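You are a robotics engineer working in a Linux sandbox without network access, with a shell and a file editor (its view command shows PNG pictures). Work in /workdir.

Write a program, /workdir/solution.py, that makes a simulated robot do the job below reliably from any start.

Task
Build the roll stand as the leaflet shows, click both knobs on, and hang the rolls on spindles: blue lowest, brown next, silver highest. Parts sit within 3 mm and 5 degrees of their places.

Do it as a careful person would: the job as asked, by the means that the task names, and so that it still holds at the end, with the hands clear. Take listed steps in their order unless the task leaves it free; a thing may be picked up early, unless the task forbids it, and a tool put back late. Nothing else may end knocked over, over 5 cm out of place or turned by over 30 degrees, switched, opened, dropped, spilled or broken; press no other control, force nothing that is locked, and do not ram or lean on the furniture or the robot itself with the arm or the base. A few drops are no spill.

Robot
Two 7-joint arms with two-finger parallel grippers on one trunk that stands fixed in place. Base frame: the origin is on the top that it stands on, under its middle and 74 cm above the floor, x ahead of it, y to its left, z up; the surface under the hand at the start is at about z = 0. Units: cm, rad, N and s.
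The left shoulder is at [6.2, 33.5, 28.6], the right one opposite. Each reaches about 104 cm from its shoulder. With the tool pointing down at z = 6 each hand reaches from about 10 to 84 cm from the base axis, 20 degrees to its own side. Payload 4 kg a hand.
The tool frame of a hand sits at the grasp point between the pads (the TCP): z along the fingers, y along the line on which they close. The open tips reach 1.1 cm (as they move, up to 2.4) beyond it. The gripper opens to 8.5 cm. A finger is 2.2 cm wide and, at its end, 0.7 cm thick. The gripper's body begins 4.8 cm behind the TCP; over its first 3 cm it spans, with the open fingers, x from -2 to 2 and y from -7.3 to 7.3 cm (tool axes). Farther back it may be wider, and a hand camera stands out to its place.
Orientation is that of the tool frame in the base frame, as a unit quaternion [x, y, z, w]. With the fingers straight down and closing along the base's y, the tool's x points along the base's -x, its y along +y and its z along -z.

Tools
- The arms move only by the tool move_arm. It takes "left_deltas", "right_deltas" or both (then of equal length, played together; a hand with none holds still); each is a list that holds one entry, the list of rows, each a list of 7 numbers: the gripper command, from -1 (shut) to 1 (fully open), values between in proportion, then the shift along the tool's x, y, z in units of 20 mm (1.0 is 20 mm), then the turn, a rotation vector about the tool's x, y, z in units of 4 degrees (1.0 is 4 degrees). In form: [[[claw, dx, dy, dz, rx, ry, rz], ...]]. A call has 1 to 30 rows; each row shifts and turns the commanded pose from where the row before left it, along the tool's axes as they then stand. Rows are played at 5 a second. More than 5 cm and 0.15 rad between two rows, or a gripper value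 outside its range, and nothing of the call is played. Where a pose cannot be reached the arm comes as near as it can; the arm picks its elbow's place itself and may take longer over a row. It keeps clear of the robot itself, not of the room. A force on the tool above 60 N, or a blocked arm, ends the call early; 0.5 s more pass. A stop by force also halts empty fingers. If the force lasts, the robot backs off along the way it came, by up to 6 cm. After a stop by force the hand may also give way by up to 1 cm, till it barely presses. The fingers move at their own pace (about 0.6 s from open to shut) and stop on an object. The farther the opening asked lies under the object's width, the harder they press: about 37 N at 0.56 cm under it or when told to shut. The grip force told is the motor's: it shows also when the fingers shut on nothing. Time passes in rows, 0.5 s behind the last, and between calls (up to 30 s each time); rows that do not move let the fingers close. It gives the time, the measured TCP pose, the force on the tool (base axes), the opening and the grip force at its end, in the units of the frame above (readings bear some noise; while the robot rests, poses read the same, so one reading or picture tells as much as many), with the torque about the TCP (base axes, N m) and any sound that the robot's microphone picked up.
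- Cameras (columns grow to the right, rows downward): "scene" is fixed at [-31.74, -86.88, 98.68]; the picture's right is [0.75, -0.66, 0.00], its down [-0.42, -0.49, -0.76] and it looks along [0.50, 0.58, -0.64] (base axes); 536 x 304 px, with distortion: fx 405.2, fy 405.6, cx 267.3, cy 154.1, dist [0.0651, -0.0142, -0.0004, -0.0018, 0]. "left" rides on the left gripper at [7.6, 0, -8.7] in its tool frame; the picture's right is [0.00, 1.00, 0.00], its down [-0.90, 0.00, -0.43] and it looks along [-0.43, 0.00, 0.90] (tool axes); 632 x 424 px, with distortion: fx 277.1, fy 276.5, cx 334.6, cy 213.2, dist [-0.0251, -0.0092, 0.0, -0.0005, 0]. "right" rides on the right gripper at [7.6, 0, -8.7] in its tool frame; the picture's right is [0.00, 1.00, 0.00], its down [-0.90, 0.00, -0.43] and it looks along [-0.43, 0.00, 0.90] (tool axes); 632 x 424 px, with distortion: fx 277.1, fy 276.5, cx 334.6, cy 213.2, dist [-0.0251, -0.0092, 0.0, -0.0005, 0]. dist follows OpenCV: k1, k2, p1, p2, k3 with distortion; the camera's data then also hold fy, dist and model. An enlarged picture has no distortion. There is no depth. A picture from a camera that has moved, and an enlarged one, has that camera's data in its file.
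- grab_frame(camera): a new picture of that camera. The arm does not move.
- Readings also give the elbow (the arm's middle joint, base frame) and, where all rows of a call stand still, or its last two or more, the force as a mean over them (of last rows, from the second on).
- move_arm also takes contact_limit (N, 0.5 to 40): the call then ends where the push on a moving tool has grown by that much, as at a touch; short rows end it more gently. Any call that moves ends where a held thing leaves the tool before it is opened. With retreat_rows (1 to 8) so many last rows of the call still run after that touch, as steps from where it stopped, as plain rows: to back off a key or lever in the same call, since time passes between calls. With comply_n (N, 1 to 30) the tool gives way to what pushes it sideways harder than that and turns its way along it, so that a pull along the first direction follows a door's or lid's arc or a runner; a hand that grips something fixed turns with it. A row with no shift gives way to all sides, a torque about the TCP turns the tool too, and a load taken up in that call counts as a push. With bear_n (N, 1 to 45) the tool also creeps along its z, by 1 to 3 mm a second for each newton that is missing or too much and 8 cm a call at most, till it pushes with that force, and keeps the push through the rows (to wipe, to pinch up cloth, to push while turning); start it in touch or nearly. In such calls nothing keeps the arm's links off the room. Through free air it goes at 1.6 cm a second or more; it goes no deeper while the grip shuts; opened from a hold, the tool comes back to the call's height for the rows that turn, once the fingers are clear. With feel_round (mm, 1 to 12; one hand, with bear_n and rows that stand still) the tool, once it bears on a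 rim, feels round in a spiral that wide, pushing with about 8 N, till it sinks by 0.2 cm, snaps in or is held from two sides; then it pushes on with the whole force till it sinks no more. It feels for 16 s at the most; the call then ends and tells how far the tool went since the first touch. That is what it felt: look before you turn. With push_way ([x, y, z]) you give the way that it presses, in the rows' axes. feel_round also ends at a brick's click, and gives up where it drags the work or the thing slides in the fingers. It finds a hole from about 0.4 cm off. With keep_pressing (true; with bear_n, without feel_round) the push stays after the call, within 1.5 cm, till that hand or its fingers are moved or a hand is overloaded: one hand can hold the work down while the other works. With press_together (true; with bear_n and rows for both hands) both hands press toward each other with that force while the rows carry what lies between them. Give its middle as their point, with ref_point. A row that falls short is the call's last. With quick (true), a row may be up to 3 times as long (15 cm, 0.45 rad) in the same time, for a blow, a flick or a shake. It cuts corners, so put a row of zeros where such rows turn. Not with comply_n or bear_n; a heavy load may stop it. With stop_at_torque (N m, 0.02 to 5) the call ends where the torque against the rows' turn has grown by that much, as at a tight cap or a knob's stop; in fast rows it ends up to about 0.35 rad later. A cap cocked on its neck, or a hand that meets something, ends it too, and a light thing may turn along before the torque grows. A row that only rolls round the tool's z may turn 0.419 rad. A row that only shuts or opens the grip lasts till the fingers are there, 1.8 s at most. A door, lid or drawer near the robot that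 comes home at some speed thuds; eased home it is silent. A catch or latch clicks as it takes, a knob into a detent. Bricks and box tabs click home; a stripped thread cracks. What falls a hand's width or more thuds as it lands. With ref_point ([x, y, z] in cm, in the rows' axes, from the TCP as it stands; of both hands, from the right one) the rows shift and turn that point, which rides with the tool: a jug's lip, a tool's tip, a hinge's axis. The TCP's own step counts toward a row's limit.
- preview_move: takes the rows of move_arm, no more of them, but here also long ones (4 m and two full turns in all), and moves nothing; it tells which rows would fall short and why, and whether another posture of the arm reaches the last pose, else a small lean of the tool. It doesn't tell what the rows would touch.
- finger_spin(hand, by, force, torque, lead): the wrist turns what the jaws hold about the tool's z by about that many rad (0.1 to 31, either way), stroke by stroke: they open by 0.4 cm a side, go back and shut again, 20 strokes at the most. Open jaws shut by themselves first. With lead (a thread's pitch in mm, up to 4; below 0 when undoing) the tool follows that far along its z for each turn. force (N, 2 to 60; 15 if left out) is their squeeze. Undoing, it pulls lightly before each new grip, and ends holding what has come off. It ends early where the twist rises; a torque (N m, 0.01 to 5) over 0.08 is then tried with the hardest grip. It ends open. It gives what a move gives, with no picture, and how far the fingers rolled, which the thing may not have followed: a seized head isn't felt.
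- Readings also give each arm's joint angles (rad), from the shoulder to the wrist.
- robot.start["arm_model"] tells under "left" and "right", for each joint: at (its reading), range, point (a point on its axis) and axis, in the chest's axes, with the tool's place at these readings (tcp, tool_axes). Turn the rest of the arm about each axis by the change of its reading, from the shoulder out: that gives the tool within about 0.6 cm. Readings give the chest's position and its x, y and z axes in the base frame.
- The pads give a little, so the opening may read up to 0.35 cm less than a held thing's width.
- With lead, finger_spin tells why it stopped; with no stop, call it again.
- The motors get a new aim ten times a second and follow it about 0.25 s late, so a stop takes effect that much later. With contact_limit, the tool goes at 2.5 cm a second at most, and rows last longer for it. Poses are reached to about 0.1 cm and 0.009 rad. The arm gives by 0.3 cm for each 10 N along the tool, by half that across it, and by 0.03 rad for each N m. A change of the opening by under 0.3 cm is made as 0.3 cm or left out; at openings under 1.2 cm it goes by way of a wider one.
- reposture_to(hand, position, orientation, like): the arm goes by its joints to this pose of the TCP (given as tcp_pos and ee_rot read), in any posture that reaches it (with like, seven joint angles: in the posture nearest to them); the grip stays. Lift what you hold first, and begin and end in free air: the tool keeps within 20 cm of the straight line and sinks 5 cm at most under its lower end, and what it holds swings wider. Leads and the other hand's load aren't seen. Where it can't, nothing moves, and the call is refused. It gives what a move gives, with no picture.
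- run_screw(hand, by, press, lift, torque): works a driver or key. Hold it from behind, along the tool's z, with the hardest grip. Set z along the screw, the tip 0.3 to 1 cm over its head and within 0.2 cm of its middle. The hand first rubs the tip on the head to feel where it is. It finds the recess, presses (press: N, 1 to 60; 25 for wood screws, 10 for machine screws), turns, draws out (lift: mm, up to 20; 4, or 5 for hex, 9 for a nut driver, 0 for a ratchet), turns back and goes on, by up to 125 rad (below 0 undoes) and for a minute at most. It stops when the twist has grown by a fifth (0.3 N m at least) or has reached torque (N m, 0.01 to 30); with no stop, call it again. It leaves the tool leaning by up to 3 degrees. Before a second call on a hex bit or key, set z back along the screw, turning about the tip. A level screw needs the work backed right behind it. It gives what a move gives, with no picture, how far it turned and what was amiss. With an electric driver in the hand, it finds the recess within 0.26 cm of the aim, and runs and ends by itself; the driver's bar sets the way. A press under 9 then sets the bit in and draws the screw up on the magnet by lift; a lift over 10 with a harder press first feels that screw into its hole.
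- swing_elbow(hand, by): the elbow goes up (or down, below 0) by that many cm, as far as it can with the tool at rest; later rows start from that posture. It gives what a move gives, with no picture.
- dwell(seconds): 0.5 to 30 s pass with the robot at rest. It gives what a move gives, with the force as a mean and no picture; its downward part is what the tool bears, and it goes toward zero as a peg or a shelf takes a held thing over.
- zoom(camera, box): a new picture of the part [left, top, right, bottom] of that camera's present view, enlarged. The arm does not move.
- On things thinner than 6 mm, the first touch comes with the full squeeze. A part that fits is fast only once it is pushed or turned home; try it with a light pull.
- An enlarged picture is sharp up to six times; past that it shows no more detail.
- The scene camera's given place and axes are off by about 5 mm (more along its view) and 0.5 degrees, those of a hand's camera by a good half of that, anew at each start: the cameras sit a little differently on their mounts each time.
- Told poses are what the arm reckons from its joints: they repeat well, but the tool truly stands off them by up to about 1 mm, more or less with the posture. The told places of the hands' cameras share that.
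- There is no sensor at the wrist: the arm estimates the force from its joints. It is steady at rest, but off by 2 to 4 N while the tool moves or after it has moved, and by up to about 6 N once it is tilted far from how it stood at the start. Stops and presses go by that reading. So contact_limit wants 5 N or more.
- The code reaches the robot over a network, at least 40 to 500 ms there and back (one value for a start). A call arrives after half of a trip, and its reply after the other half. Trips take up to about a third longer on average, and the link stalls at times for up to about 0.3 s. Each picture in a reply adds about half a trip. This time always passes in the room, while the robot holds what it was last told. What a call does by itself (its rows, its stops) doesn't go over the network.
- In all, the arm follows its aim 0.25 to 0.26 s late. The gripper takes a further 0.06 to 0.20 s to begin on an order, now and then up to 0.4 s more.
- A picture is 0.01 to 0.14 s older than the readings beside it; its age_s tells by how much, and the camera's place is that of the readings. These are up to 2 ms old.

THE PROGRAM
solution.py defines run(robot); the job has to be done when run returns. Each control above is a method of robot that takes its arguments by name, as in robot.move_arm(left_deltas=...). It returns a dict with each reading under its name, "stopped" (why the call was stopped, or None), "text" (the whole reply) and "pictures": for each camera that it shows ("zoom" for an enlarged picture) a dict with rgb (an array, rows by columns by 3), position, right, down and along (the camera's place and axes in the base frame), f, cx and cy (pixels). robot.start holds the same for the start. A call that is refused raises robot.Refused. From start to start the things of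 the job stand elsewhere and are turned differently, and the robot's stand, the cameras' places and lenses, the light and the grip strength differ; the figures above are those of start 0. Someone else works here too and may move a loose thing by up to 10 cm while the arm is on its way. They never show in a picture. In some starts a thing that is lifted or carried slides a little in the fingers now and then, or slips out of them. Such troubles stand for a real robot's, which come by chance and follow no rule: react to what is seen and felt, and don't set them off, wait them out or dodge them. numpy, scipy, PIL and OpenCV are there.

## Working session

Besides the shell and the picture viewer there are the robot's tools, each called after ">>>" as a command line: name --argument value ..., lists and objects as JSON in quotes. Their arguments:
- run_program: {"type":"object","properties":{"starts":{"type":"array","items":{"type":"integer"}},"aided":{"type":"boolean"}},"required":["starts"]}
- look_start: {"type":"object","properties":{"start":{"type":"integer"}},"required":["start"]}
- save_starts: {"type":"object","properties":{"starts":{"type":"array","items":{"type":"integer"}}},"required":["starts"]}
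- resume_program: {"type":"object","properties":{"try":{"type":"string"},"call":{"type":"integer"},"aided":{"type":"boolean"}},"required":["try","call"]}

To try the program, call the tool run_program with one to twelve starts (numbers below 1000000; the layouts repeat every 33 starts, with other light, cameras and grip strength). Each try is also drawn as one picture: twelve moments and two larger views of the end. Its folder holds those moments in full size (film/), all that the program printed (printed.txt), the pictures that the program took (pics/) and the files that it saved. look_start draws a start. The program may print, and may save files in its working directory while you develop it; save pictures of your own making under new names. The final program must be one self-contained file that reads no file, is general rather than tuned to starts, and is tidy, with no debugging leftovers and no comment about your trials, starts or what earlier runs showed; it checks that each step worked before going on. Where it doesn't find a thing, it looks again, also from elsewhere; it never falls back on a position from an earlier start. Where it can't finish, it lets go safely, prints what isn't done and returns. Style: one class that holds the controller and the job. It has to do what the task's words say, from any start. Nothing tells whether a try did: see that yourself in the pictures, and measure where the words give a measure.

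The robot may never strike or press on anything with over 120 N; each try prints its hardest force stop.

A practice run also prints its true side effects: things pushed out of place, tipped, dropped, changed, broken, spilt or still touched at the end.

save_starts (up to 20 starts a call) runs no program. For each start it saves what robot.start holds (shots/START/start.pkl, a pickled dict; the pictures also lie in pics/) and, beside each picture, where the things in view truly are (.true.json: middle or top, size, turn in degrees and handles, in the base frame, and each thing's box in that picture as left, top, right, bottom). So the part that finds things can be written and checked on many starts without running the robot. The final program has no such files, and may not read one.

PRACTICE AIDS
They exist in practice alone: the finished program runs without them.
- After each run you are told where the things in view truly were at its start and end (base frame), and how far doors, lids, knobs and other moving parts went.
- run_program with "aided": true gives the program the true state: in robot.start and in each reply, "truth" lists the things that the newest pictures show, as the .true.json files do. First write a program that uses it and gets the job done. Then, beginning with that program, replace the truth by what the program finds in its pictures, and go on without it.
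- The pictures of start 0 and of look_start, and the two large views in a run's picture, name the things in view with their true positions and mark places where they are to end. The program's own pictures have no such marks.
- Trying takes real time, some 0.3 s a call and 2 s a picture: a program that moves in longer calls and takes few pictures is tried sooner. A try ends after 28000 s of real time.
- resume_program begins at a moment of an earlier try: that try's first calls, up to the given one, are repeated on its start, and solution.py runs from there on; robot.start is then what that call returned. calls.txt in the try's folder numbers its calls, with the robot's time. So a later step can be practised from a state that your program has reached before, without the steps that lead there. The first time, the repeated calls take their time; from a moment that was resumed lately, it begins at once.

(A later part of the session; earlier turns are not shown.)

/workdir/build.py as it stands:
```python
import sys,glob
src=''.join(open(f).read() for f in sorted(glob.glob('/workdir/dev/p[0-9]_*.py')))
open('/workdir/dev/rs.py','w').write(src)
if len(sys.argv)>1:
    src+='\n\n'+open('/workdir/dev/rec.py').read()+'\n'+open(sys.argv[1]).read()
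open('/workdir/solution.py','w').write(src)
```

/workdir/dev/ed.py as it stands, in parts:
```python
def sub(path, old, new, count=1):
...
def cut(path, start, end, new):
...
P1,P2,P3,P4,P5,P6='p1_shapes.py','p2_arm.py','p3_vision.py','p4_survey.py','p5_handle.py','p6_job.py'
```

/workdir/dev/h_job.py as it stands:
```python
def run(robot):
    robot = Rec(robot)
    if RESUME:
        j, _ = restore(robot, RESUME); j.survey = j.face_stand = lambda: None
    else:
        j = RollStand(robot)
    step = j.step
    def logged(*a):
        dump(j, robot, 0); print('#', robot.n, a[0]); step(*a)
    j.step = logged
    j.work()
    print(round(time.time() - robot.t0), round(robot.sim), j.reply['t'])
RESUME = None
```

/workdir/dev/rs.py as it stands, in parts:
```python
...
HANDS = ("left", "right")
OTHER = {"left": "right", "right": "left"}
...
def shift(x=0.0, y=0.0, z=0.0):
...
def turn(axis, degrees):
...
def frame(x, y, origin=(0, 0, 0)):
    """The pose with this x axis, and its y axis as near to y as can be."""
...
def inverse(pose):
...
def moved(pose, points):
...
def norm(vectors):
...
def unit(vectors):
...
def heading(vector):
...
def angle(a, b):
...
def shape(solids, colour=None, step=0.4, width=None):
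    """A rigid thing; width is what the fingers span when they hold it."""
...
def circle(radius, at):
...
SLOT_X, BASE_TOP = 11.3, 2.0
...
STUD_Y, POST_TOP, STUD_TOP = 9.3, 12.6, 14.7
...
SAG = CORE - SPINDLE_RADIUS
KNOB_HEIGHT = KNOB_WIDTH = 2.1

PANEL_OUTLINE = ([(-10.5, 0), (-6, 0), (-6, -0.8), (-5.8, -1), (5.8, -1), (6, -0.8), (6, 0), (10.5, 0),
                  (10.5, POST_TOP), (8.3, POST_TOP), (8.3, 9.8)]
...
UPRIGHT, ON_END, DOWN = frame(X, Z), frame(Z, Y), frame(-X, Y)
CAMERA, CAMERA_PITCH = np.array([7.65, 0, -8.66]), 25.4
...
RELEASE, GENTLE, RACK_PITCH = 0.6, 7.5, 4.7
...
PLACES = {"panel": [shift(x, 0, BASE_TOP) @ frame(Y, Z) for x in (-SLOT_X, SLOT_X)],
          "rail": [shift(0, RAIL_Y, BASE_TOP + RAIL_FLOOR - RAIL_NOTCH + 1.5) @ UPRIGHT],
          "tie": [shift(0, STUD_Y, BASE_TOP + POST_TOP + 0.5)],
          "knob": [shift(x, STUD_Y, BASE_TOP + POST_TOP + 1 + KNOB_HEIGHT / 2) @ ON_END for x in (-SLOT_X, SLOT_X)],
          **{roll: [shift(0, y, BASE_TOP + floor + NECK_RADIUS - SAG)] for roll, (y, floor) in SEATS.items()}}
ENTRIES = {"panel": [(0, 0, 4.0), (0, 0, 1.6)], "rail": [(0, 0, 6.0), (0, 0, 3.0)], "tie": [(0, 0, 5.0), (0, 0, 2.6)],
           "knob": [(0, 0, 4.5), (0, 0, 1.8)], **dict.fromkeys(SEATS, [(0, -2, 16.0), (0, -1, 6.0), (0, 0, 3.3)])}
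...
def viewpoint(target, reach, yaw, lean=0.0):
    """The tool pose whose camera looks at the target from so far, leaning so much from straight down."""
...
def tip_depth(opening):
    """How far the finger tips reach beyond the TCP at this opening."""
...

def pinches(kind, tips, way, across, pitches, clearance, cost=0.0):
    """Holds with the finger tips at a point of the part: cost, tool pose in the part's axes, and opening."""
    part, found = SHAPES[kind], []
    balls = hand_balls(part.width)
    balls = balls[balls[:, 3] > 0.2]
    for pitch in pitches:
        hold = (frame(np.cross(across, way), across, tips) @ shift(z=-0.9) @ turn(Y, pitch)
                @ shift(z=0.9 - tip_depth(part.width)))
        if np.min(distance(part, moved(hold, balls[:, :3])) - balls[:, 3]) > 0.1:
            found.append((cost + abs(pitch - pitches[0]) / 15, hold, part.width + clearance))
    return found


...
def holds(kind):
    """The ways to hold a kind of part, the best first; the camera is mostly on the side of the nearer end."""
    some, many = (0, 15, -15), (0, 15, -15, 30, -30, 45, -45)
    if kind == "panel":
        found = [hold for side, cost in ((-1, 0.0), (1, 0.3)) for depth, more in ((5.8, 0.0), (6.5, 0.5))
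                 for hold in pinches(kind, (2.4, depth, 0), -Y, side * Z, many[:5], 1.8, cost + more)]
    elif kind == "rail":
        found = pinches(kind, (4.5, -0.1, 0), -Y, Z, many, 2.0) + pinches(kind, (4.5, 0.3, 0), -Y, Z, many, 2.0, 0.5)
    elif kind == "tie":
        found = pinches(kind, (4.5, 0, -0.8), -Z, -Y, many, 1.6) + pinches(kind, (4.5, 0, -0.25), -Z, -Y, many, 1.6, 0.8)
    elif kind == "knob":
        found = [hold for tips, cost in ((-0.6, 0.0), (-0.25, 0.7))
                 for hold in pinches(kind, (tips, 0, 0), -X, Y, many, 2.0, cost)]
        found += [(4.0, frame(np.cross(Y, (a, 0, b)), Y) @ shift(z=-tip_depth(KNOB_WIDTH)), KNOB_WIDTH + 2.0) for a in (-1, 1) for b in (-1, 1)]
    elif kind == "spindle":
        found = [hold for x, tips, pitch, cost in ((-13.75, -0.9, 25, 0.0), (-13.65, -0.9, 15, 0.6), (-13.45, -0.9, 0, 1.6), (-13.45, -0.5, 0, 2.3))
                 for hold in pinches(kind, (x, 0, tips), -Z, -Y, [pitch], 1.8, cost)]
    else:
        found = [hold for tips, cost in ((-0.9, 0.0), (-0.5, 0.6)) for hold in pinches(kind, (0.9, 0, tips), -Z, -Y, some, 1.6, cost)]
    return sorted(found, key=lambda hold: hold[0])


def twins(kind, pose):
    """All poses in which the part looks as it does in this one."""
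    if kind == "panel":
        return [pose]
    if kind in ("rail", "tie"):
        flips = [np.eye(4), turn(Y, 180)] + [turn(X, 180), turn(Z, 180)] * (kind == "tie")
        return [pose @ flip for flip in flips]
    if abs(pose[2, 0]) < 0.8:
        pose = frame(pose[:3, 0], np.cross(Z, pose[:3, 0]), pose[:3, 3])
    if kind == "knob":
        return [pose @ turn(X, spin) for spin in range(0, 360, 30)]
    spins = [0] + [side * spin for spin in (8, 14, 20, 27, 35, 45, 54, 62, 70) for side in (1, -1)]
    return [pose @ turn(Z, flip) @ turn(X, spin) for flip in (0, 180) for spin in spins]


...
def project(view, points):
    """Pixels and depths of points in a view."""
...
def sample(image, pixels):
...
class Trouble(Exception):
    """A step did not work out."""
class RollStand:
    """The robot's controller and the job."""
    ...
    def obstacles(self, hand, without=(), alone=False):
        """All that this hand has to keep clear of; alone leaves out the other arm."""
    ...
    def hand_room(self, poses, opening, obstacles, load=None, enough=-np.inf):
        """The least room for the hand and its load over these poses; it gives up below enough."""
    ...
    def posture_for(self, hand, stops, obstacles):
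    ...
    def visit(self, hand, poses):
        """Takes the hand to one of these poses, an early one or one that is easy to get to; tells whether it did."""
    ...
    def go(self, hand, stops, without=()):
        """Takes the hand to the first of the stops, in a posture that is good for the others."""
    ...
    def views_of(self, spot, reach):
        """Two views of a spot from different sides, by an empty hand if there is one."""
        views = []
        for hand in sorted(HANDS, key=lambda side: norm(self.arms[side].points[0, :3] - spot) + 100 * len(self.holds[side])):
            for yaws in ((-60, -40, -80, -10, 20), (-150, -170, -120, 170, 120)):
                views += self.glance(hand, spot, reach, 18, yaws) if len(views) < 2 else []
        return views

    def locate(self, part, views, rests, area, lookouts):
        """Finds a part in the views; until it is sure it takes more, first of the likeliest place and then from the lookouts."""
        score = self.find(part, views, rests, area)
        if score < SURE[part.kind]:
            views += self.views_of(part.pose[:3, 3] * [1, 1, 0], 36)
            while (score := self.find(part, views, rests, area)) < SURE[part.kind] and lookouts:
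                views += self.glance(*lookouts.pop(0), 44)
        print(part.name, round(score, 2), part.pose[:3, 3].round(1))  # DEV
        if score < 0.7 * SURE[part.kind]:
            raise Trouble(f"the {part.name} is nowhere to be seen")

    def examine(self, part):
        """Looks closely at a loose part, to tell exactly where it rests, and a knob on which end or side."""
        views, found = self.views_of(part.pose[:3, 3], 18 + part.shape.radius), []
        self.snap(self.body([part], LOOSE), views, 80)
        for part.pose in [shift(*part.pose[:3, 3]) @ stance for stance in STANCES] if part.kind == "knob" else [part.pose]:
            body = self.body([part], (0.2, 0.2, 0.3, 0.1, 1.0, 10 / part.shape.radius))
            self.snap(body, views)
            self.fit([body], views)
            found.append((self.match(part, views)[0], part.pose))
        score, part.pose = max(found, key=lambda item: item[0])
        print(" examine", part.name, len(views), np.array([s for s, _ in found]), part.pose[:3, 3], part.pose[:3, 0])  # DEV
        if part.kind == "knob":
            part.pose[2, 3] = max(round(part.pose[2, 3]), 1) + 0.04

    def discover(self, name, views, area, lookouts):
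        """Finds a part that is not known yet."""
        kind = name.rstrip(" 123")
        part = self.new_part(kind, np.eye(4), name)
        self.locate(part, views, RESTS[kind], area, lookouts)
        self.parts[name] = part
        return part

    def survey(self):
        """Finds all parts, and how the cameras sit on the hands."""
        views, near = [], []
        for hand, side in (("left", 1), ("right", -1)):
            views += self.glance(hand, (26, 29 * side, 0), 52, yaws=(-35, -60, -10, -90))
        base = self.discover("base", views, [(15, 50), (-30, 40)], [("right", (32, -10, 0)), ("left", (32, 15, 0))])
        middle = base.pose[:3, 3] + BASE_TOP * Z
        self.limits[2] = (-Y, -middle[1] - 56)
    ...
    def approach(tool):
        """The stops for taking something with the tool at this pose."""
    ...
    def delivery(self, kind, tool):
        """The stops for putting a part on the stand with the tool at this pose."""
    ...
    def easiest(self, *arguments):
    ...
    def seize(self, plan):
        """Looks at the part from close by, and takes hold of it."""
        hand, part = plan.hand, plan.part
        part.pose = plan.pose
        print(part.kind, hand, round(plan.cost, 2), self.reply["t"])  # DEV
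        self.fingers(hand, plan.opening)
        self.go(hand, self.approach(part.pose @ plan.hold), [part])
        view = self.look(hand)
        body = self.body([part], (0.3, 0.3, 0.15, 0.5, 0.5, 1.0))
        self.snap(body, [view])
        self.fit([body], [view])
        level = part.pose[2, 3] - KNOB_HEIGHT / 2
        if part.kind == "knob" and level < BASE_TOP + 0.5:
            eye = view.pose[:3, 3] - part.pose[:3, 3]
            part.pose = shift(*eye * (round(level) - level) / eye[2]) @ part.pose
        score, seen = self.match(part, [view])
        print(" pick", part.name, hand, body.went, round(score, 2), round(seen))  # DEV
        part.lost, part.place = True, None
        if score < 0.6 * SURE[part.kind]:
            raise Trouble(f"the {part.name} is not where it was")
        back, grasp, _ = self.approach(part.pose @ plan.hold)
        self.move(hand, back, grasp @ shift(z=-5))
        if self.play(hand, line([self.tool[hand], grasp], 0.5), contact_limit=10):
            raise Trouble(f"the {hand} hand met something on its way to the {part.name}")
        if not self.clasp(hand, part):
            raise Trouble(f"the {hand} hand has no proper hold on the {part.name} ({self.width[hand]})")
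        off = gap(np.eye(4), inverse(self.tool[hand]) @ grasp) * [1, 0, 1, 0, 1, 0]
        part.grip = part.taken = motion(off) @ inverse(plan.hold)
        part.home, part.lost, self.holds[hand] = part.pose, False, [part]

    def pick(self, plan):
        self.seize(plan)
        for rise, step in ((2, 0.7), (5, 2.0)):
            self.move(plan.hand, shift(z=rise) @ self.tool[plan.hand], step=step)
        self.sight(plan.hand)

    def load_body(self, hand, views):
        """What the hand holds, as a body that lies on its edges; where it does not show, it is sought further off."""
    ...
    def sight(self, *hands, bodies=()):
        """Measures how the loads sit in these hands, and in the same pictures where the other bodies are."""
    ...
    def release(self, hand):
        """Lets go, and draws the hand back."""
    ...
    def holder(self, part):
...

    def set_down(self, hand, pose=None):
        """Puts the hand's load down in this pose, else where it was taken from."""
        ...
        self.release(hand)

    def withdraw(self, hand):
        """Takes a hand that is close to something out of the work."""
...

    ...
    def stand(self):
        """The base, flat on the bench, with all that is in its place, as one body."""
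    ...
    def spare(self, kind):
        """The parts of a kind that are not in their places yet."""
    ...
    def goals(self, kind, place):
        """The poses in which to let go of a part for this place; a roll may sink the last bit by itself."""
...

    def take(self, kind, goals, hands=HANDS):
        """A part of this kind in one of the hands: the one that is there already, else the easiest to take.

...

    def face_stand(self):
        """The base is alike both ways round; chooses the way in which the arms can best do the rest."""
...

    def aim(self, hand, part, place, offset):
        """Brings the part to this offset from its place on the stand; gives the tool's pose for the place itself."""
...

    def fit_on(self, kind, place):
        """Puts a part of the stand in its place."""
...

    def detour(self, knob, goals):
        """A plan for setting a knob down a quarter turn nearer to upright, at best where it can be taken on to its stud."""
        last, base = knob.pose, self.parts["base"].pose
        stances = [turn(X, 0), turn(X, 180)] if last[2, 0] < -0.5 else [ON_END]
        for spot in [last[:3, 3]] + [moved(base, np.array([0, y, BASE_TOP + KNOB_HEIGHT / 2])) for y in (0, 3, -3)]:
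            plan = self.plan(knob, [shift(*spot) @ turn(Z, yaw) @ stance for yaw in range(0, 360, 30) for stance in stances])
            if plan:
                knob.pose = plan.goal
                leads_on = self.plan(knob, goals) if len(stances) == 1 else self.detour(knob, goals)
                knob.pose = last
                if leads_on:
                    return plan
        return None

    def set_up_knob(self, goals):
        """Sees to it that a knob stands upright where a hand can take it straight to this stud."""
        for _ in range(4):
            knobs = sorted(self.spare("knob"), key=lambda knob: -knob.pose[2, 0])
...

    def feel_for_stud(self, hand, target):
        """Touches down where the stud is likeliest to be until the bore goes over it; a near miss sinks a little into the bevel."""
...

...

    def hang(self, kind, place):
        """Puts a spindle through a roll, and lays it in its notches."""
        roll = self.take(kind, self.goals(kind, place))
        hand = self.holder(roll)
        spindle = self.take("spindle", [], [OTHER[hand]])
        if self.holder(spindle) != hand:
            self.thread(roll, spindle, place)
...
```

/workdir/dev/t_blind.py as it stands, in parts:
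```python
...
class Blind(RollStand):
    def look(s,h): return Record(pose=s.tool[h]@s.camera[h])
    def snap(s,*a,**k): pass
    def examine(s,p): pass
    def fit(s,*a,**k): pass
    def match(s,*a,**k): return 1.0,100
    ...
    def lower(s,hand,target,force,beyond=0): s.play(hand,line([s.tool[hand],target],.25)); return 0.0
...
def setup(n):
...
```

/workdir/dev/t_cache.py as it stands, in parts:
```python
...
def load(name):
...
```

```bash
cd /workdir; sed -n 294,326p dev/p1_shapes.py; cat dev/t_knob.py dev/ed.py dev/util.py dev/replay.py; ls /tmp/knob_* ; cat dev/h_survey.py
```

```text
STUD = solid([[(0, 0), (0, 0.4), (2.0, 0.4), (2.1, 0.3), (2.1, 0)]], place=frame(Y, -X, (STUD_Y, POST_TOP, 0)))
SLOTS = [oblong(0.65, 6.05, at=(x, 0)) for x in (-SLOT_X, SLOT_X)]
SHAPES = {
    "base": shape([solid([oblong(13.5, 11, 1.0)] + SLOTS, (0, BASE_TOP))] + [solid([slot], (0, 0.9)) for slot in SLOTS],
                  "wood", step=0.5),
    "panel": shape([solid([PANEL_OUTLINE], (-0.6, 0.6)), STUD], "wood", step=0.3, width=1.2),
    "rail": shape([solid([mirrored([(10.5, -1.5), (10.65, -1.2), (10.65, -0.3), (11.95, -0.3), (11.95, -1.2),
                                    (12.1, -1.5), (13.3, -1.5), (13.3, 1.5)])], (-0.5, 0.5))], "dark", step=0.3, width=1.0),
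    "tie": shape([solid([oblong(13.3, 1.4, 0.55)] + [circle(0.5, (x, 0)) for x in (-SLOT_X, SLOT_X)],
                        (-0.5, 0.5))], "dark", step=0.3, width=2.8),
    "knob": shape([solid([[(-1.05, 0.6), (-1.05, 0.92), (0.6, 1.04), (1.05, 0.68), (1.05, 0), (0.35, 0), (0.35, 0.45),
                           (-0.9, 0.45), (-1.05, 0.6)]])], "red", step=0.15, width=KNOB_WIDTH),
    "spindle": shape([solid([mirrored([(10.1, 0.8), (10.45, NECK_RADIUS), (12.15, NECK_RADIUS), (12.5, 0.8), (14.25, 0.8),
                                       (SPINDLE_END, 0.55), (SPINDLE_END, 0)])])], "white", step=0.3, width=1.6),
    "silver": roll_shape(1.77, 3.5, "silver"),
    "brown": roll_shape(2.2, 4.3, "brown"),
    "blue": roll_shape(2.07, 4.1, "blue"),
    "left tray": tray_shape((-11, -4, 3.3), 3.5, 2.5),
    "right tray": tray_shape((-7.3, -2.5, 2.3, 7.6), 2.4, 1.7),
    "mast foot": shape([solid([oblong(9.5, 3, at=(-1.5, 0))], (0, 11)), solid([circle(5.5, (0, 0))], (0, 8))], step=3.0),
}
UPRIGHT, ON_END, DOWN = frame(X, Z), frame(Z, Y), frame(-X, Y)
CAMERA, CAMERA_PITCH = np.array([7.65, 0, -8.66]), 25.4

# How each kind of part rests at first, and the leeway of that guess.
FLAT, RACKED, LOOSE = (0.7, 0.7, 0.1, 0.2, 0.2, 2.5), (0.8, 0.8, 0.1, 0.7, 0.3, 2.5), (0.8, 0.8, 0.9, 0.1, 4.0, 2.5)
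STILL, IN_HAND = (0.5, 0.5, 0.03, 0.1, 0.1, 1.5), (0.4, 0.1, 0.3, 0.3, 2.0, 0.3)
RELEASE, GENTLE, RACK_PITCH = 0.6, 7.5, 4.7
SURE = {"base": 0.25, "left tray": 0.1, "right tray": 0.1, "panel": 0.3, "rail": 0.38, "tie": 0.4, "spindle": 0.28,
        "silver": 0.25, "brown": 0.4, "blue": 0.4, "knob": 0.25}
RESTS = {"base": [(np.eye(4), FLAT)], "left tray": [(np.eye(4), FLAT)], "right tray": [(np.eye(4), FLAT)],
         "panel": [(shift(z=2) @ UPRIGHT, (1.2, 1.2, 0.1, 1.0, 0.3, 3.0))], "rail": [(shift(z=2.5) @ UPRIGHT, RACKED)],
         "tie": [(shift(z=2.3), RACKED)], "spindle": [(shift(z=2.6), RACKED)],
from replay import *
tiles=[]
for d in sys.argv[1:]:
    got=[]
    G=runpy.run_path(f'/workdir/runs/{d}/solution.py'); 
    def each(g,j,v,n): got.append((g,j,v,n))
    with contextlib.redirect_stdout(io.StringIO()): replay(d,20,10**6,None,each)
    g,j=got[0][:2]; kn=[]
    for name in ('knob 1','knob 2'):
        p=j.parts[name]; V=[v for _,_,v,n in got if g['norm'](v.pose[:3,3]-p.pose[:3,3])<26 and g['angle'](v.pose[:3,2],p.pose[:3,3]-v.pose[:3,3])<6]
        kn.append((name,p.pose,V))
        for v in V:
            u=g['project'](v,p.pose[:3,3])[0].astype(int); im=np.uint8(np.clip(255*(v.image/255)**.7,0,255))[u[1]-28:u[1]+28,u[0]-28:u[0]+28,::-1]
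            im=cv2.resize(im,None,fx=3.5,fy=3.5,interpolation=cv2.INTER_CUBIC); a=(g['project'](v,p.pose[:3,3]+1.05*p.pose[:3,0])[0]-u+28.5)*3.5
            cv2.circle(im,tuple(a.astype(int).tolist()),2,(0,255,0),-1); cv2.putText(im,d[-2:]+name[-2:],(2,12),0,.45,(255,0,0),1); tiles.append(im)
    pickle.dump(({a:b for a,b in vars(j).items() if a!='robot'},kn),open('/tmp/knob_'+d,'wb'))
while len(tiles)%8: tiles.append(0*tiles[0])
cv2.imwrite('/workdir/pics/m.png',np.vstack([np.hstack(tiles[k:k+8]) for k in range(0,len(tiles),8)]))
def sub(path, old, new, count=1):
    path='/workdir/dev/'+path
    s=open(path).read(); assert s.count(old)>=1, (path, old); open(path,'w').write(s.replace(old,new,count))
def cut(path, start, end, new):
    path='/workdir/dev/'+path
    s=open(path).read(); a=s.index(start); b=s.index(end,a) if end else len(s); open(path,'w').write(s[:a]+new+s[b:])
P1,P2,P3,P4,P5,P6='p1_shapes.py','p2_arm.py','p3_vision.py','p4_survey.py','p5_handle.py','p6_job.py'
import pickle, cv2, numpy as np, sys
sys.path.insert(0,'/workdir/dev')
from rs import *
np.set_printoptions(precision=3, suppress=True, linewidth=200)
KIND={'roll stand base':'base','stepped end panel':'panel','roll spindle':'spindle','small freezer bag roll':'blue','small parchment roll':'brown','small foil roll':'silver','notched rail':'rail','tie bar':'tie','stud knob':'knob'}
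def readlog(d):
    out=[]
    with open(d+'/log.pkl','rb') as f:
        while True:
            try: n,k,o=pickle.load(f)
            except (EOFError,pickle.UnpicklingError): break
            out.append((n,k,o))
    return out
def dec(o):
    o=dict(o); o['pictures']={c:dict(p,rgb=cv2.imdecode(p['rgb'],1)) for c,p in o['pictures'].items()}
    return o
def truepose(t):
    k=KIND.get(t['name'])
    if k is None: return None,None
    P=shift(*t['centre'])@turn(Z,t['yaw'])
    if k=='base': P=P@shift(0,0,-1)
    if k=='panel': P=P@shift(0,0,-6.85)@UPRIGHT
    if k=='rail': P=P@UPRIGHT
    if k=='knob': P=P@frame(Z,Y)
    return k,P
class Dummy:
    class Refused(Exception): pass
    def __init__(s,start): s.start=start
"""Replays a logged run through its own solution.py and draws what the program believed on each picture: /tmp/ov/<run>_<call>.png"""
import sys, os, pickle, cv2, numpy as np, runpy, io, contextlib
sys.path.insert(0,'/workdir/dev')
from util import readlog, dec
def replay(d, first=0, last=10**6, code=None, each=None):
    L=readlog('/workdir/runs/'+d); os.makedirs('/tmp/ov',exist_ok=True); os.chdir('/tmp/ov')
    G=runpy.run_path(code or f'/workdir/runs/{d}/solution.py'); g=G['run'].__globals__; R=g['RollStand']; state={}
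    class Done(BaseException): pass
    class Player:
        class Refused(Exception): pass
        def __init__(s,r): s.start=dec(L[0][2]); s.n=0; s.t0=0; s.sim=0
        def __getattr__(s,n):
            def f(**k):
                flush(); s.n+=1
                if s.n>=len(L) or s.n>last: raise Done
                assert L[s.n][0]==n,(s.n,n,L[s.n][0])
                if isinstance(L[s.n][2],str): raise s.Refused(L[s.n][2])
                return dec(L[s.n][2])
            return f
    def flush():
        if 'v' in state:
            j,v,n=state.pop('v')
            if n>=first:
                if each: each(g,j,v,n)
                cv2.imwrite(f'/tmp/ov/{d}_{n}.png',draw(g,j,v))
    look=R.look
    def spy(j,*a,**k):
        v=look(j,*a,**k); state['v']=(j,v,j.robot.n); return v
    R.look=spy; g['Rec']=Player; g['dump']=lambda *a:None
    try: G['run'](None)
    except Done: pass
    except Exception as e: print('ended:',repr(e))
    flush()
def draw(g,j,v,sc=2):
    im=np.uint8(np.clip(255*(v.image/255)**.7,0,255))[...,::-1].copy(); im=cv2.resize(im,None,fx=sc,fy=sc,interpolation=cv2.INTER_CUBIC)
    for p in j.parts.values():
        e=g['outline'](p,v,j.parts.values())
        for (u,w),r in zip((e.pixels+.5)*sc-.5,e.rim): cv2.circle(im,(int(u*16),int(w*16)),14,(0,255,0) if r else (255,0,255),-1,cv2.LINE_AA,4)
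    return im
if __name__=='__main__':
    with contextlib.redirect_stdout(io.StringIO()) as out: replay(sys.argv[1],*map(int,sys.argv[2:4]))
    print(out.getvalue()[-200:])
/tmp/knob_021_start36
/tmp/knob_021_start53
/tmp/knob_021_start80
/tmp/knob_021_start83
/tmp/knob_021_start92
/tmp/knob_021_start94
def run(robot):
    robot = Rec(robot); j = RollStand(robot)
    try: j.survey()
    except Trouble as e: print(e)
    print(round(time.time() - robot.t0), round(robot.sim), j.reply['t'])
```

View /workdir/pics/m.png

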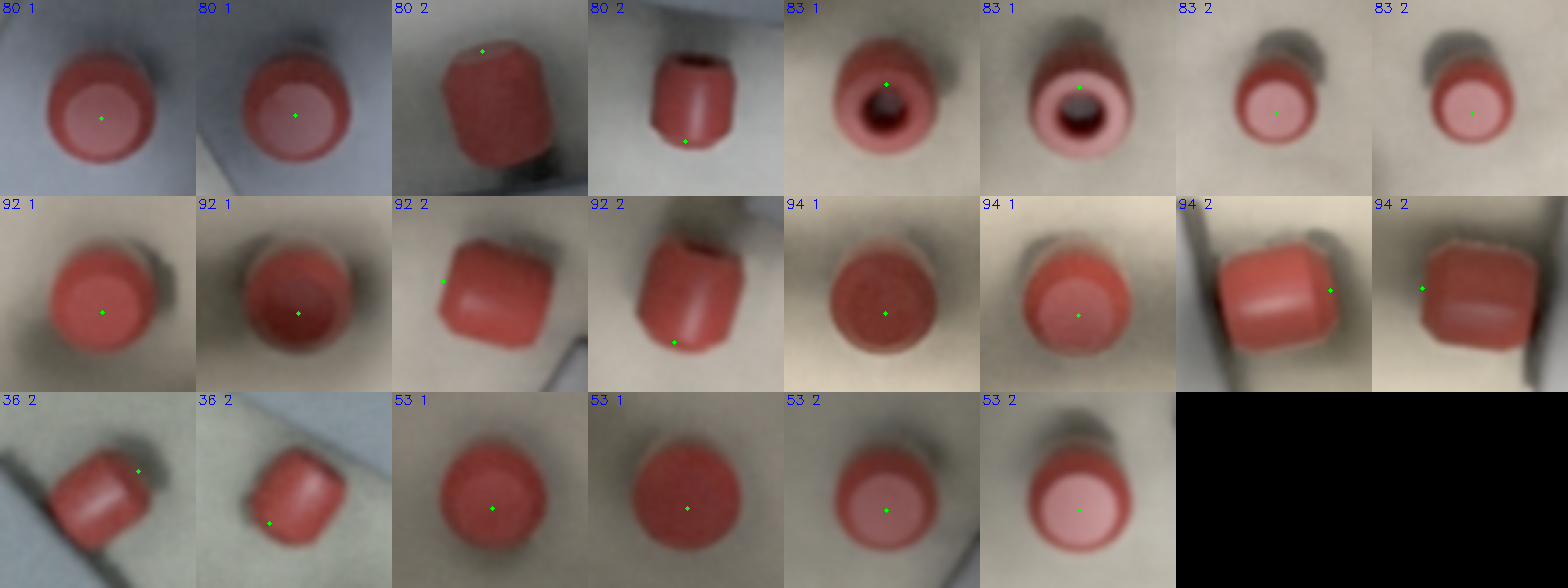

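```bash
cd /workdir; mkdir -p dev_bak4 && cp dev/*.py dev_bak4/; cd dev; cat > /tmp/e1.py <<'EOF'
import sys; sys.path.insert(0,'/workdir/dev')
from ed import *
cut(P1,'        found += [(4.0, frame(np.cross(Y, (a, 0, b))','    elif kind == "spindle":','''        for side, (tips, way) in itertools.product((1, -1), ((0.4 * X + 0.6 * Z, Z), (0 * X, Z - X), (0 * X, Z + X))):
            tips, way = tips * [1, 1, side], way * [1, 1, side]
            found.append((4.0, frame(np.cross(Y, way), Y, tips) @ shift(z=-tip_depth(KNOB_WIDTH)), KNOB_WIDTH + 2.0))
''')
sub(P1,'KNOB_HEIGHT = KNOB_WIDTH = 2.1\n','''KNOB_HEIGHT = KNOB_WIDTH = 2.1
KNOB_LEVELS = KNOB_HEIGHT / 2 + np.array([0, 1, BASE_TOP, BASE_TOP + POST_TOP + 1])
''')
cut(P4,'        views = []\n        for hand in sorted(HANDS, key=lambda side: norm(self.arms[side].points[0, :3] - spot)','    def locate','''        yaws, views = (-60, -150, -30, -120, -90, 180, 0, 150, 30, 120, 60, 90), []
        poses = [viewpoint(spot, reach + more, yaw, lean) for lean, more, yaw in itertools.product((18, 40, -10), (0, 6), yaws)]
        for hand in sorted(HANDS, key=lambda side: norm(self.arms[side].points[0, :3] - spot) + 100 * len(self.holds[side])):
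            while len(views) < 2 and self.visit(hand, poses):
                views.append(self.look(hand))
                poses = [pose for pose in poses if angle(moved(pose, CAMERA) - spot, views[0].pose[:3, 3] - spot) > 22]
        return views

''')
sub(P4,'''        if part.kind == "knob":
            part.pose[2, 3] = max(round(part.pose[2, 3]), 1) + 0.04
''','''        if part.kind == "knob":
            if self.wrong_way_round(part, views):
                part.pose = part.pose @ turn(Z, 180)
            part.pose = shift(z=min(KNOB_LEVELS - part.pose[2, 3], key=abs)) @ part.pose

    @staticmethod
    def wrong_way_round(knob, views):
        """Whether the views show the knob's bore, which is dark, where its top is thought to be, or the top for the bore."""
        votes = 0.0
        for view in views:
            facing = unit(moved(inverse(knob.pose), view.pose[:3, 3]))[0]
            rings = np.array([np.c_[np.full(18, np.sign(facing) * KNOB_HEIGHT / 2), circle(radius, (0, 0))] for radius in (0.3, 0.76)])
            inner, outer = sample(view.image[..., 0], project(view, moved(knob.pose, rings))[0])
            dark = np.percentile(inner, 25) < 0.6 * np.median(outer)
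            print("  bore %.2f %.2f" % (facing, np.percentile(inner, 25) / np.median(outer)), end="")  # DEV
            votes += (facing if dark else -facing) * (abs(facing) > 0.35)
        return votes > 0
''')
cut(P5,'        level = part.pose[2, 3] - KNOB_HEIGHT / 2','        score, seen = self.match(part, [view])','''        if part.kind == "knob" and abs(rise := min(KNOB_LEVELS - part.pose[2, 3], key=abs)) < 0.5:
            eye = view.pose[:3, 3] - part.pose[:3, 3]
            part.pose = shift(*eye * rise / eye[2]) @ part.pose
''')
sub(P5,'''        self.sight(plan.hand)

''','''        views = self.sight(plan.hand)
        if plan.part.kind == "knob" and self.wrong_way_round(plan.part, views):
            self.set_down(plan.hand)
            plan.part.pose = plan.part.pose @ turn(Z, 180)
            raise Trouble(f"the {plan.part.name} was the other way round")

''')
cut(P6,'    def detour(','    def set_up_knob','''    def detour(self, knob, goals):
        """A plan for setting a knob down a quarter turn nearer to upright, where it can be taken on to its stud."""
        last, base = knob.pose, self.parts["base"].pose
        stances, spots = [turn(X, 0), turn(X, 180)], [last[:3, 3]] + [moved(base, y * Y + KNOB_LEVELS[2] * Z) for y in (0, 3, -3)]
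        if last[2, 0] > -0.5:
            stances, spots = [ON_END], spots + [moved(base, STUD_Y * Y + KNOB_LEVELS[3] * Z)]
        for spot in spots:
            plan = self.plan(knob, [shift(*spot) @ turn(Z, yaw) @ stance for yaw in range(0, 360, 30) for stance in stances])
            if plan:
                knob.pose = plan.goal
                leads_on = self.plan(knob, goals) if len(stances) == 1 else self.detour(knob, goals)
                knob.pose = last
                if leads_on:
                    return plan
        return None

''')
sub(P6,'''        roll = self.take(kind, self.goals(kind, place))
        hand = self.holder(roll)
''','''        hand = self.holder(self.parts[kind]) or min(HANDS, key=lambda side: self.effort(side, kind, place))
        roll = self.take(kind, self.goals(kind, place), [hand])
''')
sub(P6,'''    def hang(self''','''    def effort(self, hand, kind, place):
        """How hard it is for this hand to take and hang the roll, and for the other to take a spindle."""
        spindles = [plan.cost for part in self.spare("spindle") if (plan := self.plan(part, [], [OTHER[hand]]))]
        plan = self.plan(self.parts[kind], self.goals(kind, place), [hand]) if spindles and not self.holds[hand] else None
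        return plan.cost + min(spindles) if plan else np.inf

    def hang(self''')
EOF
python3 /tmp/e1.py; cd ..; python3 build.py dev/h_job.py; cd dev; cat > t_bore.py <<'EOF'
from util import *
import glob
for f in sorted(glob.glob('/tmp/knob_021*')):
    d,kn=pickle.load(open(f,'rb'))
    for name,pose,V in kn:
        print(f[-2:],name,round(pose[2,0],1),end=' '); print(' ->',RollStand.wrong_way_round(Record(pose=pose),V))
EOF
python3 t_bore.py; OMP_NUM_THREADS=1 python3 t_blind.py 26 17 14 28
```

```text
36 knob 1 1.0  -> False
36 knob 2 -0.0   bore 0.15 0.94  bore -0.26 0.87 -> False
53 knob 1 1.0   bore 0.96 1.15  bore 0.96 1.01 -> False
53 knob 2 1.0   bore 0.95 1.19  bore 0.95 1.24 -> False
80 knob 1 1.0   bore 0.96 1.16  bore 0.96 1.18 -> False
80 knob 2 0.0   bore 0.30 0.89  bore -0.29 0.47 -> False
83 knob 1 -1.0   bore -0.95 0.30  bore -0.95 0.26 -> False
83 knob 2 1.0   bore 0.96 1.26  bore 0.96 1.18 -> False
92 knob 1 1.0   bore 0.95 1.20  bore 0.95 0.77 -> False
92 knob 2 0.0   bore 0.10 0.95  bore -0.26 0.61 -> False
94 knob 1 1.0   bore 0.95 0.96  bore 0.95 1.05 -> False
94 knob 2 -0.0   bore 0.02 1.04  bore 0.04 0.92 -> False
26   ~~~~~~~~~~~~~~~~~~~~~~~~~~~~~~~~~~~~~~~^^^^^^^^^^^^
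  File "/workdir/dev/rs.py", line 1627, in fit_on
    part = self.take(kind, self.goals(kind, place))
  File "/workdir/dev/rs.py", line 1543, in take
    self.pick(plan)
    ~~~~~~~~~^^^^^^
  File "/workdir/dev/rs.py", line 1444, in pick
    if plan.part.kind == "knob" and self.wrong_way_round(plan.part, views):
                                    ~~~~~~~~~~~~~~~~~~~~^^^^^^^^^^^^^^^^^^
  File "/workdir/dev/rs.py", line 1262, in wrong_way_round
    inner, outer = sample(view.image[..., 0], project(view, moved(knob.pose, rings))[0])
                          ^^^^^^^^^^
AttributeError: 'types.SimpleNamespace' object has no attribute 'image'
 t=152 rep=0 cpu=38 | paL1.5 paR1.7 paL0.7 raL0.5 tiR0.8 knL3.0 | []
17   ~~~~~~~~~~~~~~~~~~~~~~~~~~~~~~~~~~~~~~~^^^^^^^^^^^^
  File "/workdir/dev/rs.py", line 1627, in fit_on
    part = self.take(kind, self.goals(kind, place))
  File "/workdir/dev/rs.py", line 1543, in take
    self.pick(plan)
    ~~~~~~~~~^^^^^^
  File "/workdir/dev/rs.py", line 1444, in pick
    if plan.part.kind == "knob" and self.wrong_way_round(plan.part, views):
                                    ~~~~~~~~~~~~~~~~~~~~^^^^^^^^^^^^^^^^^^
  File "/workdir/dev/rs.py", line 1262, in wrong_way_round
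    inner, outer = sample(view.image[..., 0], project(view, moved(knob.pose, rings))[0])
                          ^^^^^^^^^^
AttributeError: 'types.SimpleNamespace' object has no attribute 'image'
 t=115 rep=0 cpu=42 | paL1.6 paL1.2 raL0.5 tiL0.4 knL3.1 | []
14   ~~~~~~~~~~~~~~~~~~~~~~~~~~~~~~~~~~~~~~~^^^^^^^^^^^^
  File "/workdir/dev/rs.py", line 1627, in fit_on
    part = self.take(kind, self.goals(kind, place))
  File "/workdir/dev/rs.py", line 1543, in take
    self.pick(plan)
    ~~~~~~~~~^^^^^^
  File "/workdir/dev/rs.py", line 1444, in pick
    if plan.part.kind == "knob" and self.wrong_way_round(plan.part, views):
                                    ~~~~~~~~~~~~~~~~~~~~^^^^^^^^^^^^^^^^^^
  File "/workdir/dev/rs.py", line 1262, in wrong_way_round
    inner, outer = sample(view.image[..., 0], project(view, moved(knob.pose, rings))[0])
                          ^^^^^^^^^^
AttributeError: 'types.SimpleNamespace' object has no attribute 'image'
 t=120 rep=2 cpu=35 | paL1.5 paL0.7 raL0.5 tiR0.6 knR1.1 | []
28   ~~~~~~~~~~~~~~~~~~~~~~~~~~~~~~~~~~~~~~~^^^^^^^^^^^^
  File "/workdir/dev/rs.py", line 1627, in fit_on
    part = self.take(kind, self.goals(kind, place))
  File "/workdir/dev/rs.py", line 1543, in take
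    self.pick(plan)
    ~~~~~~~~~^^^^^^
  File "/workdir/dev/rs.py", line 1444, in pick
    if plan.part.kind == "knob" and self.wrong_way_round(plan.part, views):
                                    ~~~~~~~~~~~~~~~~~~~~^^^^^^^^^^^^^^^^^^
  File "/workdir/dev/rs.py", line 1262, in wrong_way_round
    inner, outer = sample(view.image[..., 0], project(view, moved(knob.pose, rings))[0])
                          ^^^^^^^^^^
AttributeError: 'types.SimpleNamespace' object has no attribute 'image'
 t=113 rep=0 cpu=45 | paL1.7 paL1.3 raL0.5 tiL0.5 knL0.9 | []
```

```bash
cd /workdir/dev; sed -i 's/    def examine(s,p): pass/    def examine(s,p): pass\n    def wrong_way_round(s,*a): return False/' t_blind.py; OMP_NUM_THREADS=1 timeout 570 python3 t_blind.py 26 17 14 28
```

```text
26 TROUBLE no knob can be brought to its stud t=165 rep=0 cpu=43 | paL1.5 paR1.7 paL0.7 raL0.5 tiR0.8 knL3.0 | []
17 TROUBLE the right arm cannot reach there t=179 rep=1 cpu=54 | paL1.6 paL1.2 raL0.5 tiL0.4 knL3.1 knL9.9 knR9.3 | []
14 TROUBLE no knob can be brought to its stud t=133 rep=2 cpu=41 | paL1.5 paL0.7 raL0.5 tiR0.6 knR1.1 | []
28 TROUBLE no knob can be brought to its stud t=126 rep=0 cpu=52 | paL1.7 paL1.3 raL0.5 tiL0.5 knL0.9 | []
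```

```bash
cd /workdir/dev; tail -22 /tmp/blind_17.txt | cut -c1-200; cat > t_det.py <<'EOF'
from t_blind import *
n=int(sys.argv[1]); r,j=setup(n)
k=[p for p in j.parts.values() if p.kind=='knob' and p.pose[2,0]<.8][0]
base=j.parts['base']
for kind in ('panel','rail','tie','knob'):
    for p,pl in zip([p for p in j.spare(kind) if p is not k],PLACES[kind]): p.place=pl
j.stand()
print(k.pose)
for hand in HANDS:
  obst=j.obstacles(hand,[k],alone=True)
  for cost,hold,op in holds('knob')[-6:]:
    best=[]
    for pose in twins('knob',k.pose):
        tool=pose@hold
        if angle(tool[:3,2],-Z)<50:
            best.append((round(angle(tool[:3,2],-Z)),float(round(j.hand_room([tool],op,obst),2)),float(round(j.hand_room([tool],2.1,obst),2)),j.posture_for(hand,j.approach(tool),obst) is not None))
    print(hand,round(cost,1),np.round(hold[:3,2],2),best[:3])
    spot=moved(base.pose,STUD_Y*Y+KNOB_LEVELS[3]*Z); o=[]
    for yaw in range(0,360,30):
        tool=shift(*spot)@turn(Z,yaw)@ON_END@hold
        o.append('%.2f%s'%(j.hand_room([tool],2.7,obst),'+-'[j.posture_for(hand,j.delivery('knob',tool),obst) is None]))
    print('     ',*o)
EOF
OMP_NUM_THREADS=1 python3 t_det.py 26 | tail -28
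```

```text
 pick knob 2 left [0. 0. 0. 0. 0. 0.] 1.0 100
  hand [0. 0. 0. 0. 0.] 1.00
knob right 9.28 158
 pick knob 2 right [0. 0. 0. 0. 0. 0.] 1.0 100
  hand [0. 0. 0. 0. 0.] 1.00
Traceback (most recent call last):
  File "/workdir/dev/t_blind.py", line 76, in one
    for kind,place in j.remaining()[:1]: (j.hang if kind in SEATS else j.fit_on)(kind,place)
                                         ~~~~~~~~~~~~~~~~~~~~~~~~~~~~~~~~~~~~~~~^^^^^^^^^^^^
  File "/workdir/dev/rs.py", line 1626, in fit_on
    self.set_up_knob(self.goals(kind, place))
    ~~~~~~~~~~~~~~~~^^^^^^^^^^^^^^^^^^^^^^^^^
  File "/workdir/dev/rs.py", line 1680, in set_up_knob
    self.set_down(plan.hand, plan.goal)
    ~~~~~~~~~~~~~^^^^^^^^^^^^^^^^^^^^^^
  File "/workdir/dev/rs.py", line 1500, in set_down
    self.go(hand, [lifted, grasp, back])
    ~~~~~~~^^^^^^^^^^^^^^^^^^^^^^^^^^^^^
  File "/workdir/dev/rs.py", line 969, in go
    raise Trouble(f"the {hand} arm cannot reach there")
rs.Trouble: the right arm cannot reach there
 {'left': (array([43.975, 51.692, 29.992]), array([ 0.084,  0.333,  0.758,  1.56 , -0.232,  1.342,  2.27 ])), 'right': (array([16.17 ,  0.951,  9.911]), array([ 1.321,  0.432,  0.06 ,  2.109, -0.044, 
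[[-0.242 -0.97   0.    18.9  ]
 [ 0.97  -0.242  0.     2.9  ]
 [ 0.     0.     1.     1.   ]
 [ 0.     0.     0.     1.   ]]
left 4.0 [0. 0. 1.] [(30, -0.84, -0.49, False), (0, -1.3, -1.3, True), (30, -1.77, -1.77, True)]
      -3.62- -0.92- -0.30+ 0.25+ -0.23- -4.37- -3.15- -1.15- -0.30+ 0.25- -0.23- -0.75-
left 4.0 [-0.71  0.    0.71] [(45, -4.25, -4.25, False)]
      0.20+ 0.20+ 0.20+ 0.20+ 0.20- 0.20- 0.20- 0.20+ 0.20+ 0.20+ 0.20+ 0.20+
left 4.0 [0.71 0.   0.71] [(45, -0.53, -0.1, True)]
      -8.47- -8.47- -8.47- -8.47- -8.47- -8.47- -8.47- -8.47- -8.47- -8.47- -8.47- -8.47-
left 4.0 [ 0.  0. -1.] [(0, -0.3, 0.05, True), (30, -0.84, -0.49, True), (30, -0.84, -0.49, False)]
      -3.15- -1.15- -0.30+ 0.25- -0.23- -0.75- -3.62- -1.83- -0.30+ 0.25+ -0.23- -4.37-
left 4.0 [-0.71  0.   -0.71] [(45, -4.25, -4.25, False)]
      0.20- 0.20+ 0.20+ 0.20+ 0.20+ 0.20+ 0.20+ 0.20+ 0.20+ 0.20+ 0.20- 0.20-
left 4.0 [ 0.71  0.   -0.71] [(45, -0.53, -0.1, True)]
      -8.47- -8.47- -8.47- -8.47- -8.47- -8.47- -8.47- -8.47- -8.47- -8.47- -8.47- -8.47-
right 4.0 [0. 0. 1.] [(30, -0.84, -0.49, False), (0, -1.3, -1.3, True), (30, -1.77, -1.77, True)]
      -3.62- -0.92- -0.30- 0.25- -0.23- -4.37- -3.15+ -1.15- -0.30- 0.25+ -0.23+ -0.75-
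right 4.0 [-0.71  0.    0.71] [(45, -4.25, -4.25, False)]
      0.20- 0.20- 0.20- 0.20- 0.20- 0.20+ 0.20+ 0.20+ 0.20+ 0.20+ 0.20+ 0.20+
right 4.0 [0.71 0.   0.71] [(45, -0.53, -0.1, False)]
      -8.47- -8.47- -8.47- -8.47- -8.47- -8.47- -8.47- -8.47- -8.47- -8.47- -8.47- -8.47-
right 4.0 [ 0.  0. -1.] [(0, -0.3, 0.05, True), (30, -0.84, -0.49, True), (30, -0.84, -0.49, False)]
      -3.15+ -1.15- -0.30- 0.25+ -0.23+ -0.75- -3.62- -1.83- -0.30- 0.25- -0.23- -4.37-
right 4.0 [-0.71  0.   -0.71] [(45, -4.25, -4.25, False)]
      0.20+ 0.20+ 0.20+ 0.20+ 0.20+ 0.20+ 0.20- 0.20- 0.20- 0.20- 0.20- 0.20+
right 4.0 [ 0.71  0.   -0.71] [(45, -0.53, -0.1, False)]
      -8.47- -8.47- -8.47- -8.47- -8.47- -8.47- -8.47- -8.47- -8.47- -8.47- -8.47- -8.47-
```

```bash
cd /workdir/dev; cat > /tmp/e2.py <<'EOF'
import sys; sys.path.insert(0,'/workdir/dev')
from ed import *
cut(P1,'        for side, (tips, way) in itertools.product((1, -1), ((0.4 * X','    elif kind == "spindle":','''        for side, (degrees, x, z, cost, clearance) in itertools.product((1, -1), TURNING_HOLDS):
            hold = shift(x, 0, side * z) @ turn(Y, side * degrees - 90) @ shift(z=-tip_depth(KNOB_WIDTH))
            found.append((cost, hold, KNOB_WIDTH + clearance))
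''')
sub(P1,'''def pinches(kind''','''# Holds for turning a knob over: the angle off its top, where the tips are, the cost, and the fingers' clearance.
TURNING_HOLDS = [(90, 0.35, 0.6, 4.0, 2.0), (90, 0.35, 0.6, 4.5, 1.0), (90, 0.35, 0.25, 5.0, 0.8), (75, 0.3, 0.5, 4.2, 1.4),
                 (60, 0.2, 0.25, 4.6, 1.4), (45, 0, 0, 5.0, 1.4), (135, 0, 0, 5.0, 1.4), (150, 0.2, -0.15, 5.3, 1.4)]


def pinches(kind''')
sub(P1,'''        return [pose @ turn(X, spin) for spin in range(0, 360, 30)]''','''        return [pose @ turn(X, spin) for spin in range(0, 360, 30 if abs(pose[2, 0]) > 0.8 else 15)]''')
cut(P5,'    def set_down(','    def withdraw','''    def set_down(self, hand):
        """Puts the hand's load back where it was taken from."""
        part = self.holds[hand][0]
        back, grasp, lifted = self.approach(part.home @ inverse(part.grip))
        self.go(hand, [lifted, grasp, back])
        self.lower(hand, grasp, 8)
        self.release(hand)

''')
cut(P6,'    def take(self','    def face_stand','''    def take(self, parts, goals, hands=HANDS):
        """One of the parts in a hand: the one that is there already, else the easiest to take with one of these hands."""
        for part in parts:
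            if self.holder(part):
                return part
        plan = self.best_plan(parts, goals, hands)
        if plan is None:
            raise Trouble(f"no hand can take the {parts[0].kind}")
        self.pick(plan)
        return plan.part

    def best_plan(self, parts, goals, hands=HANDS):
        plans = [self.plan(part, goals, [hand for hand in hands if not self.holds[hand]]) for part in parts]
        return min(filter(None, plans), key=lambda plan: plan.cost, default=None)

''')
cut(P6,'    def fit_on(','        if kind == "knob":\n            self.click_on','''    def bring(self, part, goals):
        """Takes the held part to just above the easiest of these poses; gives that in the stand's axes, and the tool's pose for it."""
        hand, delivery = self.holder(part), partial(self.delivery, part.kind)
        goal = self.easiest(hand, part, goals, inverse(part.grip), part.shape.width + RELEASE, delivery, self.joints[hand])[1]
        if goal is None:
            self.set_down(hand)
            raise Trouble(f"the {part.name} cannot be put in as it was held")
        place = inverse(self.parts["base"].pose) @ goal
        self.go(hand, delivery(goal @ inverse(part.grip)))
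        return place, self.aim(hand, part, place, ENTRIES[part.kind][-1])

    def fit_on(self, kind, place):
        """Puts a part of the stand in its place; a panel that no hand can bring straight to its slot is taken from the other slot."""
        parts = self.upright_knobs(place) if kind == "knob" else self.spare(kind)
        if kind == "panel" and not any(map(self.holder, parts)) and not self.best_plan(parts, self.goals(kind, place)):
            parts = [self.parts["panel 1"], self.parts["panel 2"]]
        part = self.take(parts, self.goals(kind, place))
        hand = self.holder(part)
        place, target = self.bring(part, self.goals(kind, place))
''')
cut(P6,'    def detour(','    def feel_for_stud','''    def detour(self, knob, goals, lying):
        """A plan for setting a knob down where it can be taken on to its stud: upright, or at first lying."""
        last, base = knob.pose, self.parts["base"].pose
        spots = [last[:3, 3]] + [moved(base, y * Y + KNOB_LEVELS[2] * Z) for y in (0, 3, -3)]
        for spot in spots if lying else spots + [moved(base, STUD_Y * Y + KNOB_LEVELS[3] * Z)]:
            plan = self.plan(knob, [shift(*spot) @ turn(Z, heading(base[:3, 0]) + yaw) @ stance for yaw in range(0, 360, 30)
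                                    for stance in ([turn(X, 0), turn(X, 180)] if lying else [ON_END])])
            if plan:
                knob.pose = plan.goal
                leads_on = self.detour(knob, goals, False) if lying else self.plan(knob, goals)
                knob.pose = last
                if leads_on:
                    return plan
        return None

    def upright_knobs(self, place):
        """The knobs that a hand can take straight to this place; if there is none, one is set up so."""
        for _ in range(4):
            goals, knobs = self.goals("knob", place), self.spare("knob")
            if ready := [knob for knob in knobs if (knob.home if self.holder(knob) else knob.pose)[2, 0] > 0.8
                         and (self.holder(knob) or self.plan(knob, goals))]:
                return ready
            for hand in HANDS:
                if self.holds[hand]:
                    self.set_down(hand)
            plan = next(filter(None, (self.detour(knob, goals, lying) for lying in (False, True) for knob in knobs)), None)
            if plan is None:
                break
            self.pick(plan)
            self.lower(plan.hand, self.bring(plan.part, twins("knob", plan.goal))[1], 8)
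            self.release(plan.hand)
            self.examine(plan.part)
        raise Trouble("no knob can be brought to its stud")

''')
cut(P6,'    def effort(','        if self.holder(spindle) != hand:','''    def effort(self, hand, roll, place):
        """How hard it is for this hand to take and hang the roll, and for the other to take a spindle."""
        plans = self.best_plan([roll], self.goals(roll.kind, place), [hand]), self.best_plan(self.spare("spindle"), [], [OTHER[hand]])
        return sum(plan.cost if plan else 50.0 for plan in plans)

    def hang(self, kind, place):
        """Puts a spindle through a roll, and lays it in its notches."""
        roll = self.parts[kind]
        hand = self.holder(roll) or min(HANDS, key=lambda side: self.effort(side, roll, place))
        self.take([roll], self.goals(kind, place), [hand])
        spindle = self.take(self.spare("spindle"), [], [OTHER[hand]])
''')
EOF
python3 /tmp/e2.py; cd ..; python3 build.py dev/h_job.py; cd dev; OMP_NUM_THREADS=1 timeout 570 python3 t_blind.py 26 17 14 28
```

```text
26 OK t=474 rep=7 cpu=97 | paL2.0 paR2.5 paL1.6 raR0.4 tiL1.1 knL3.4 knL11.5 siL4.3 spR1.7 brL1.8 spR1.7 blL3.2 spR1.8 | ['54.0 0.3', '35.0 0.3', '20.0 2.5']
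17 TROUBLE the knob 2 cannot be put in as it was held t=187 rep=1 cpu=81 | paL1.6 paL1.2 raL0.5 tiL0.4 knL3.1 knL10.9 | []
14 TROUBLE no clear way for the left arm t=160 rep=4 cpu=53 | paL1.5 paL0.7 raL0.5 tiR0.6 knR1.1 knL11.6 | []
28 TROUBLE no knob can be brought to its stud t=126 rep=0 cpu=74 | paL1.7 paL1.3 raL0.5 tiL0.5 knL0.9 | []
```

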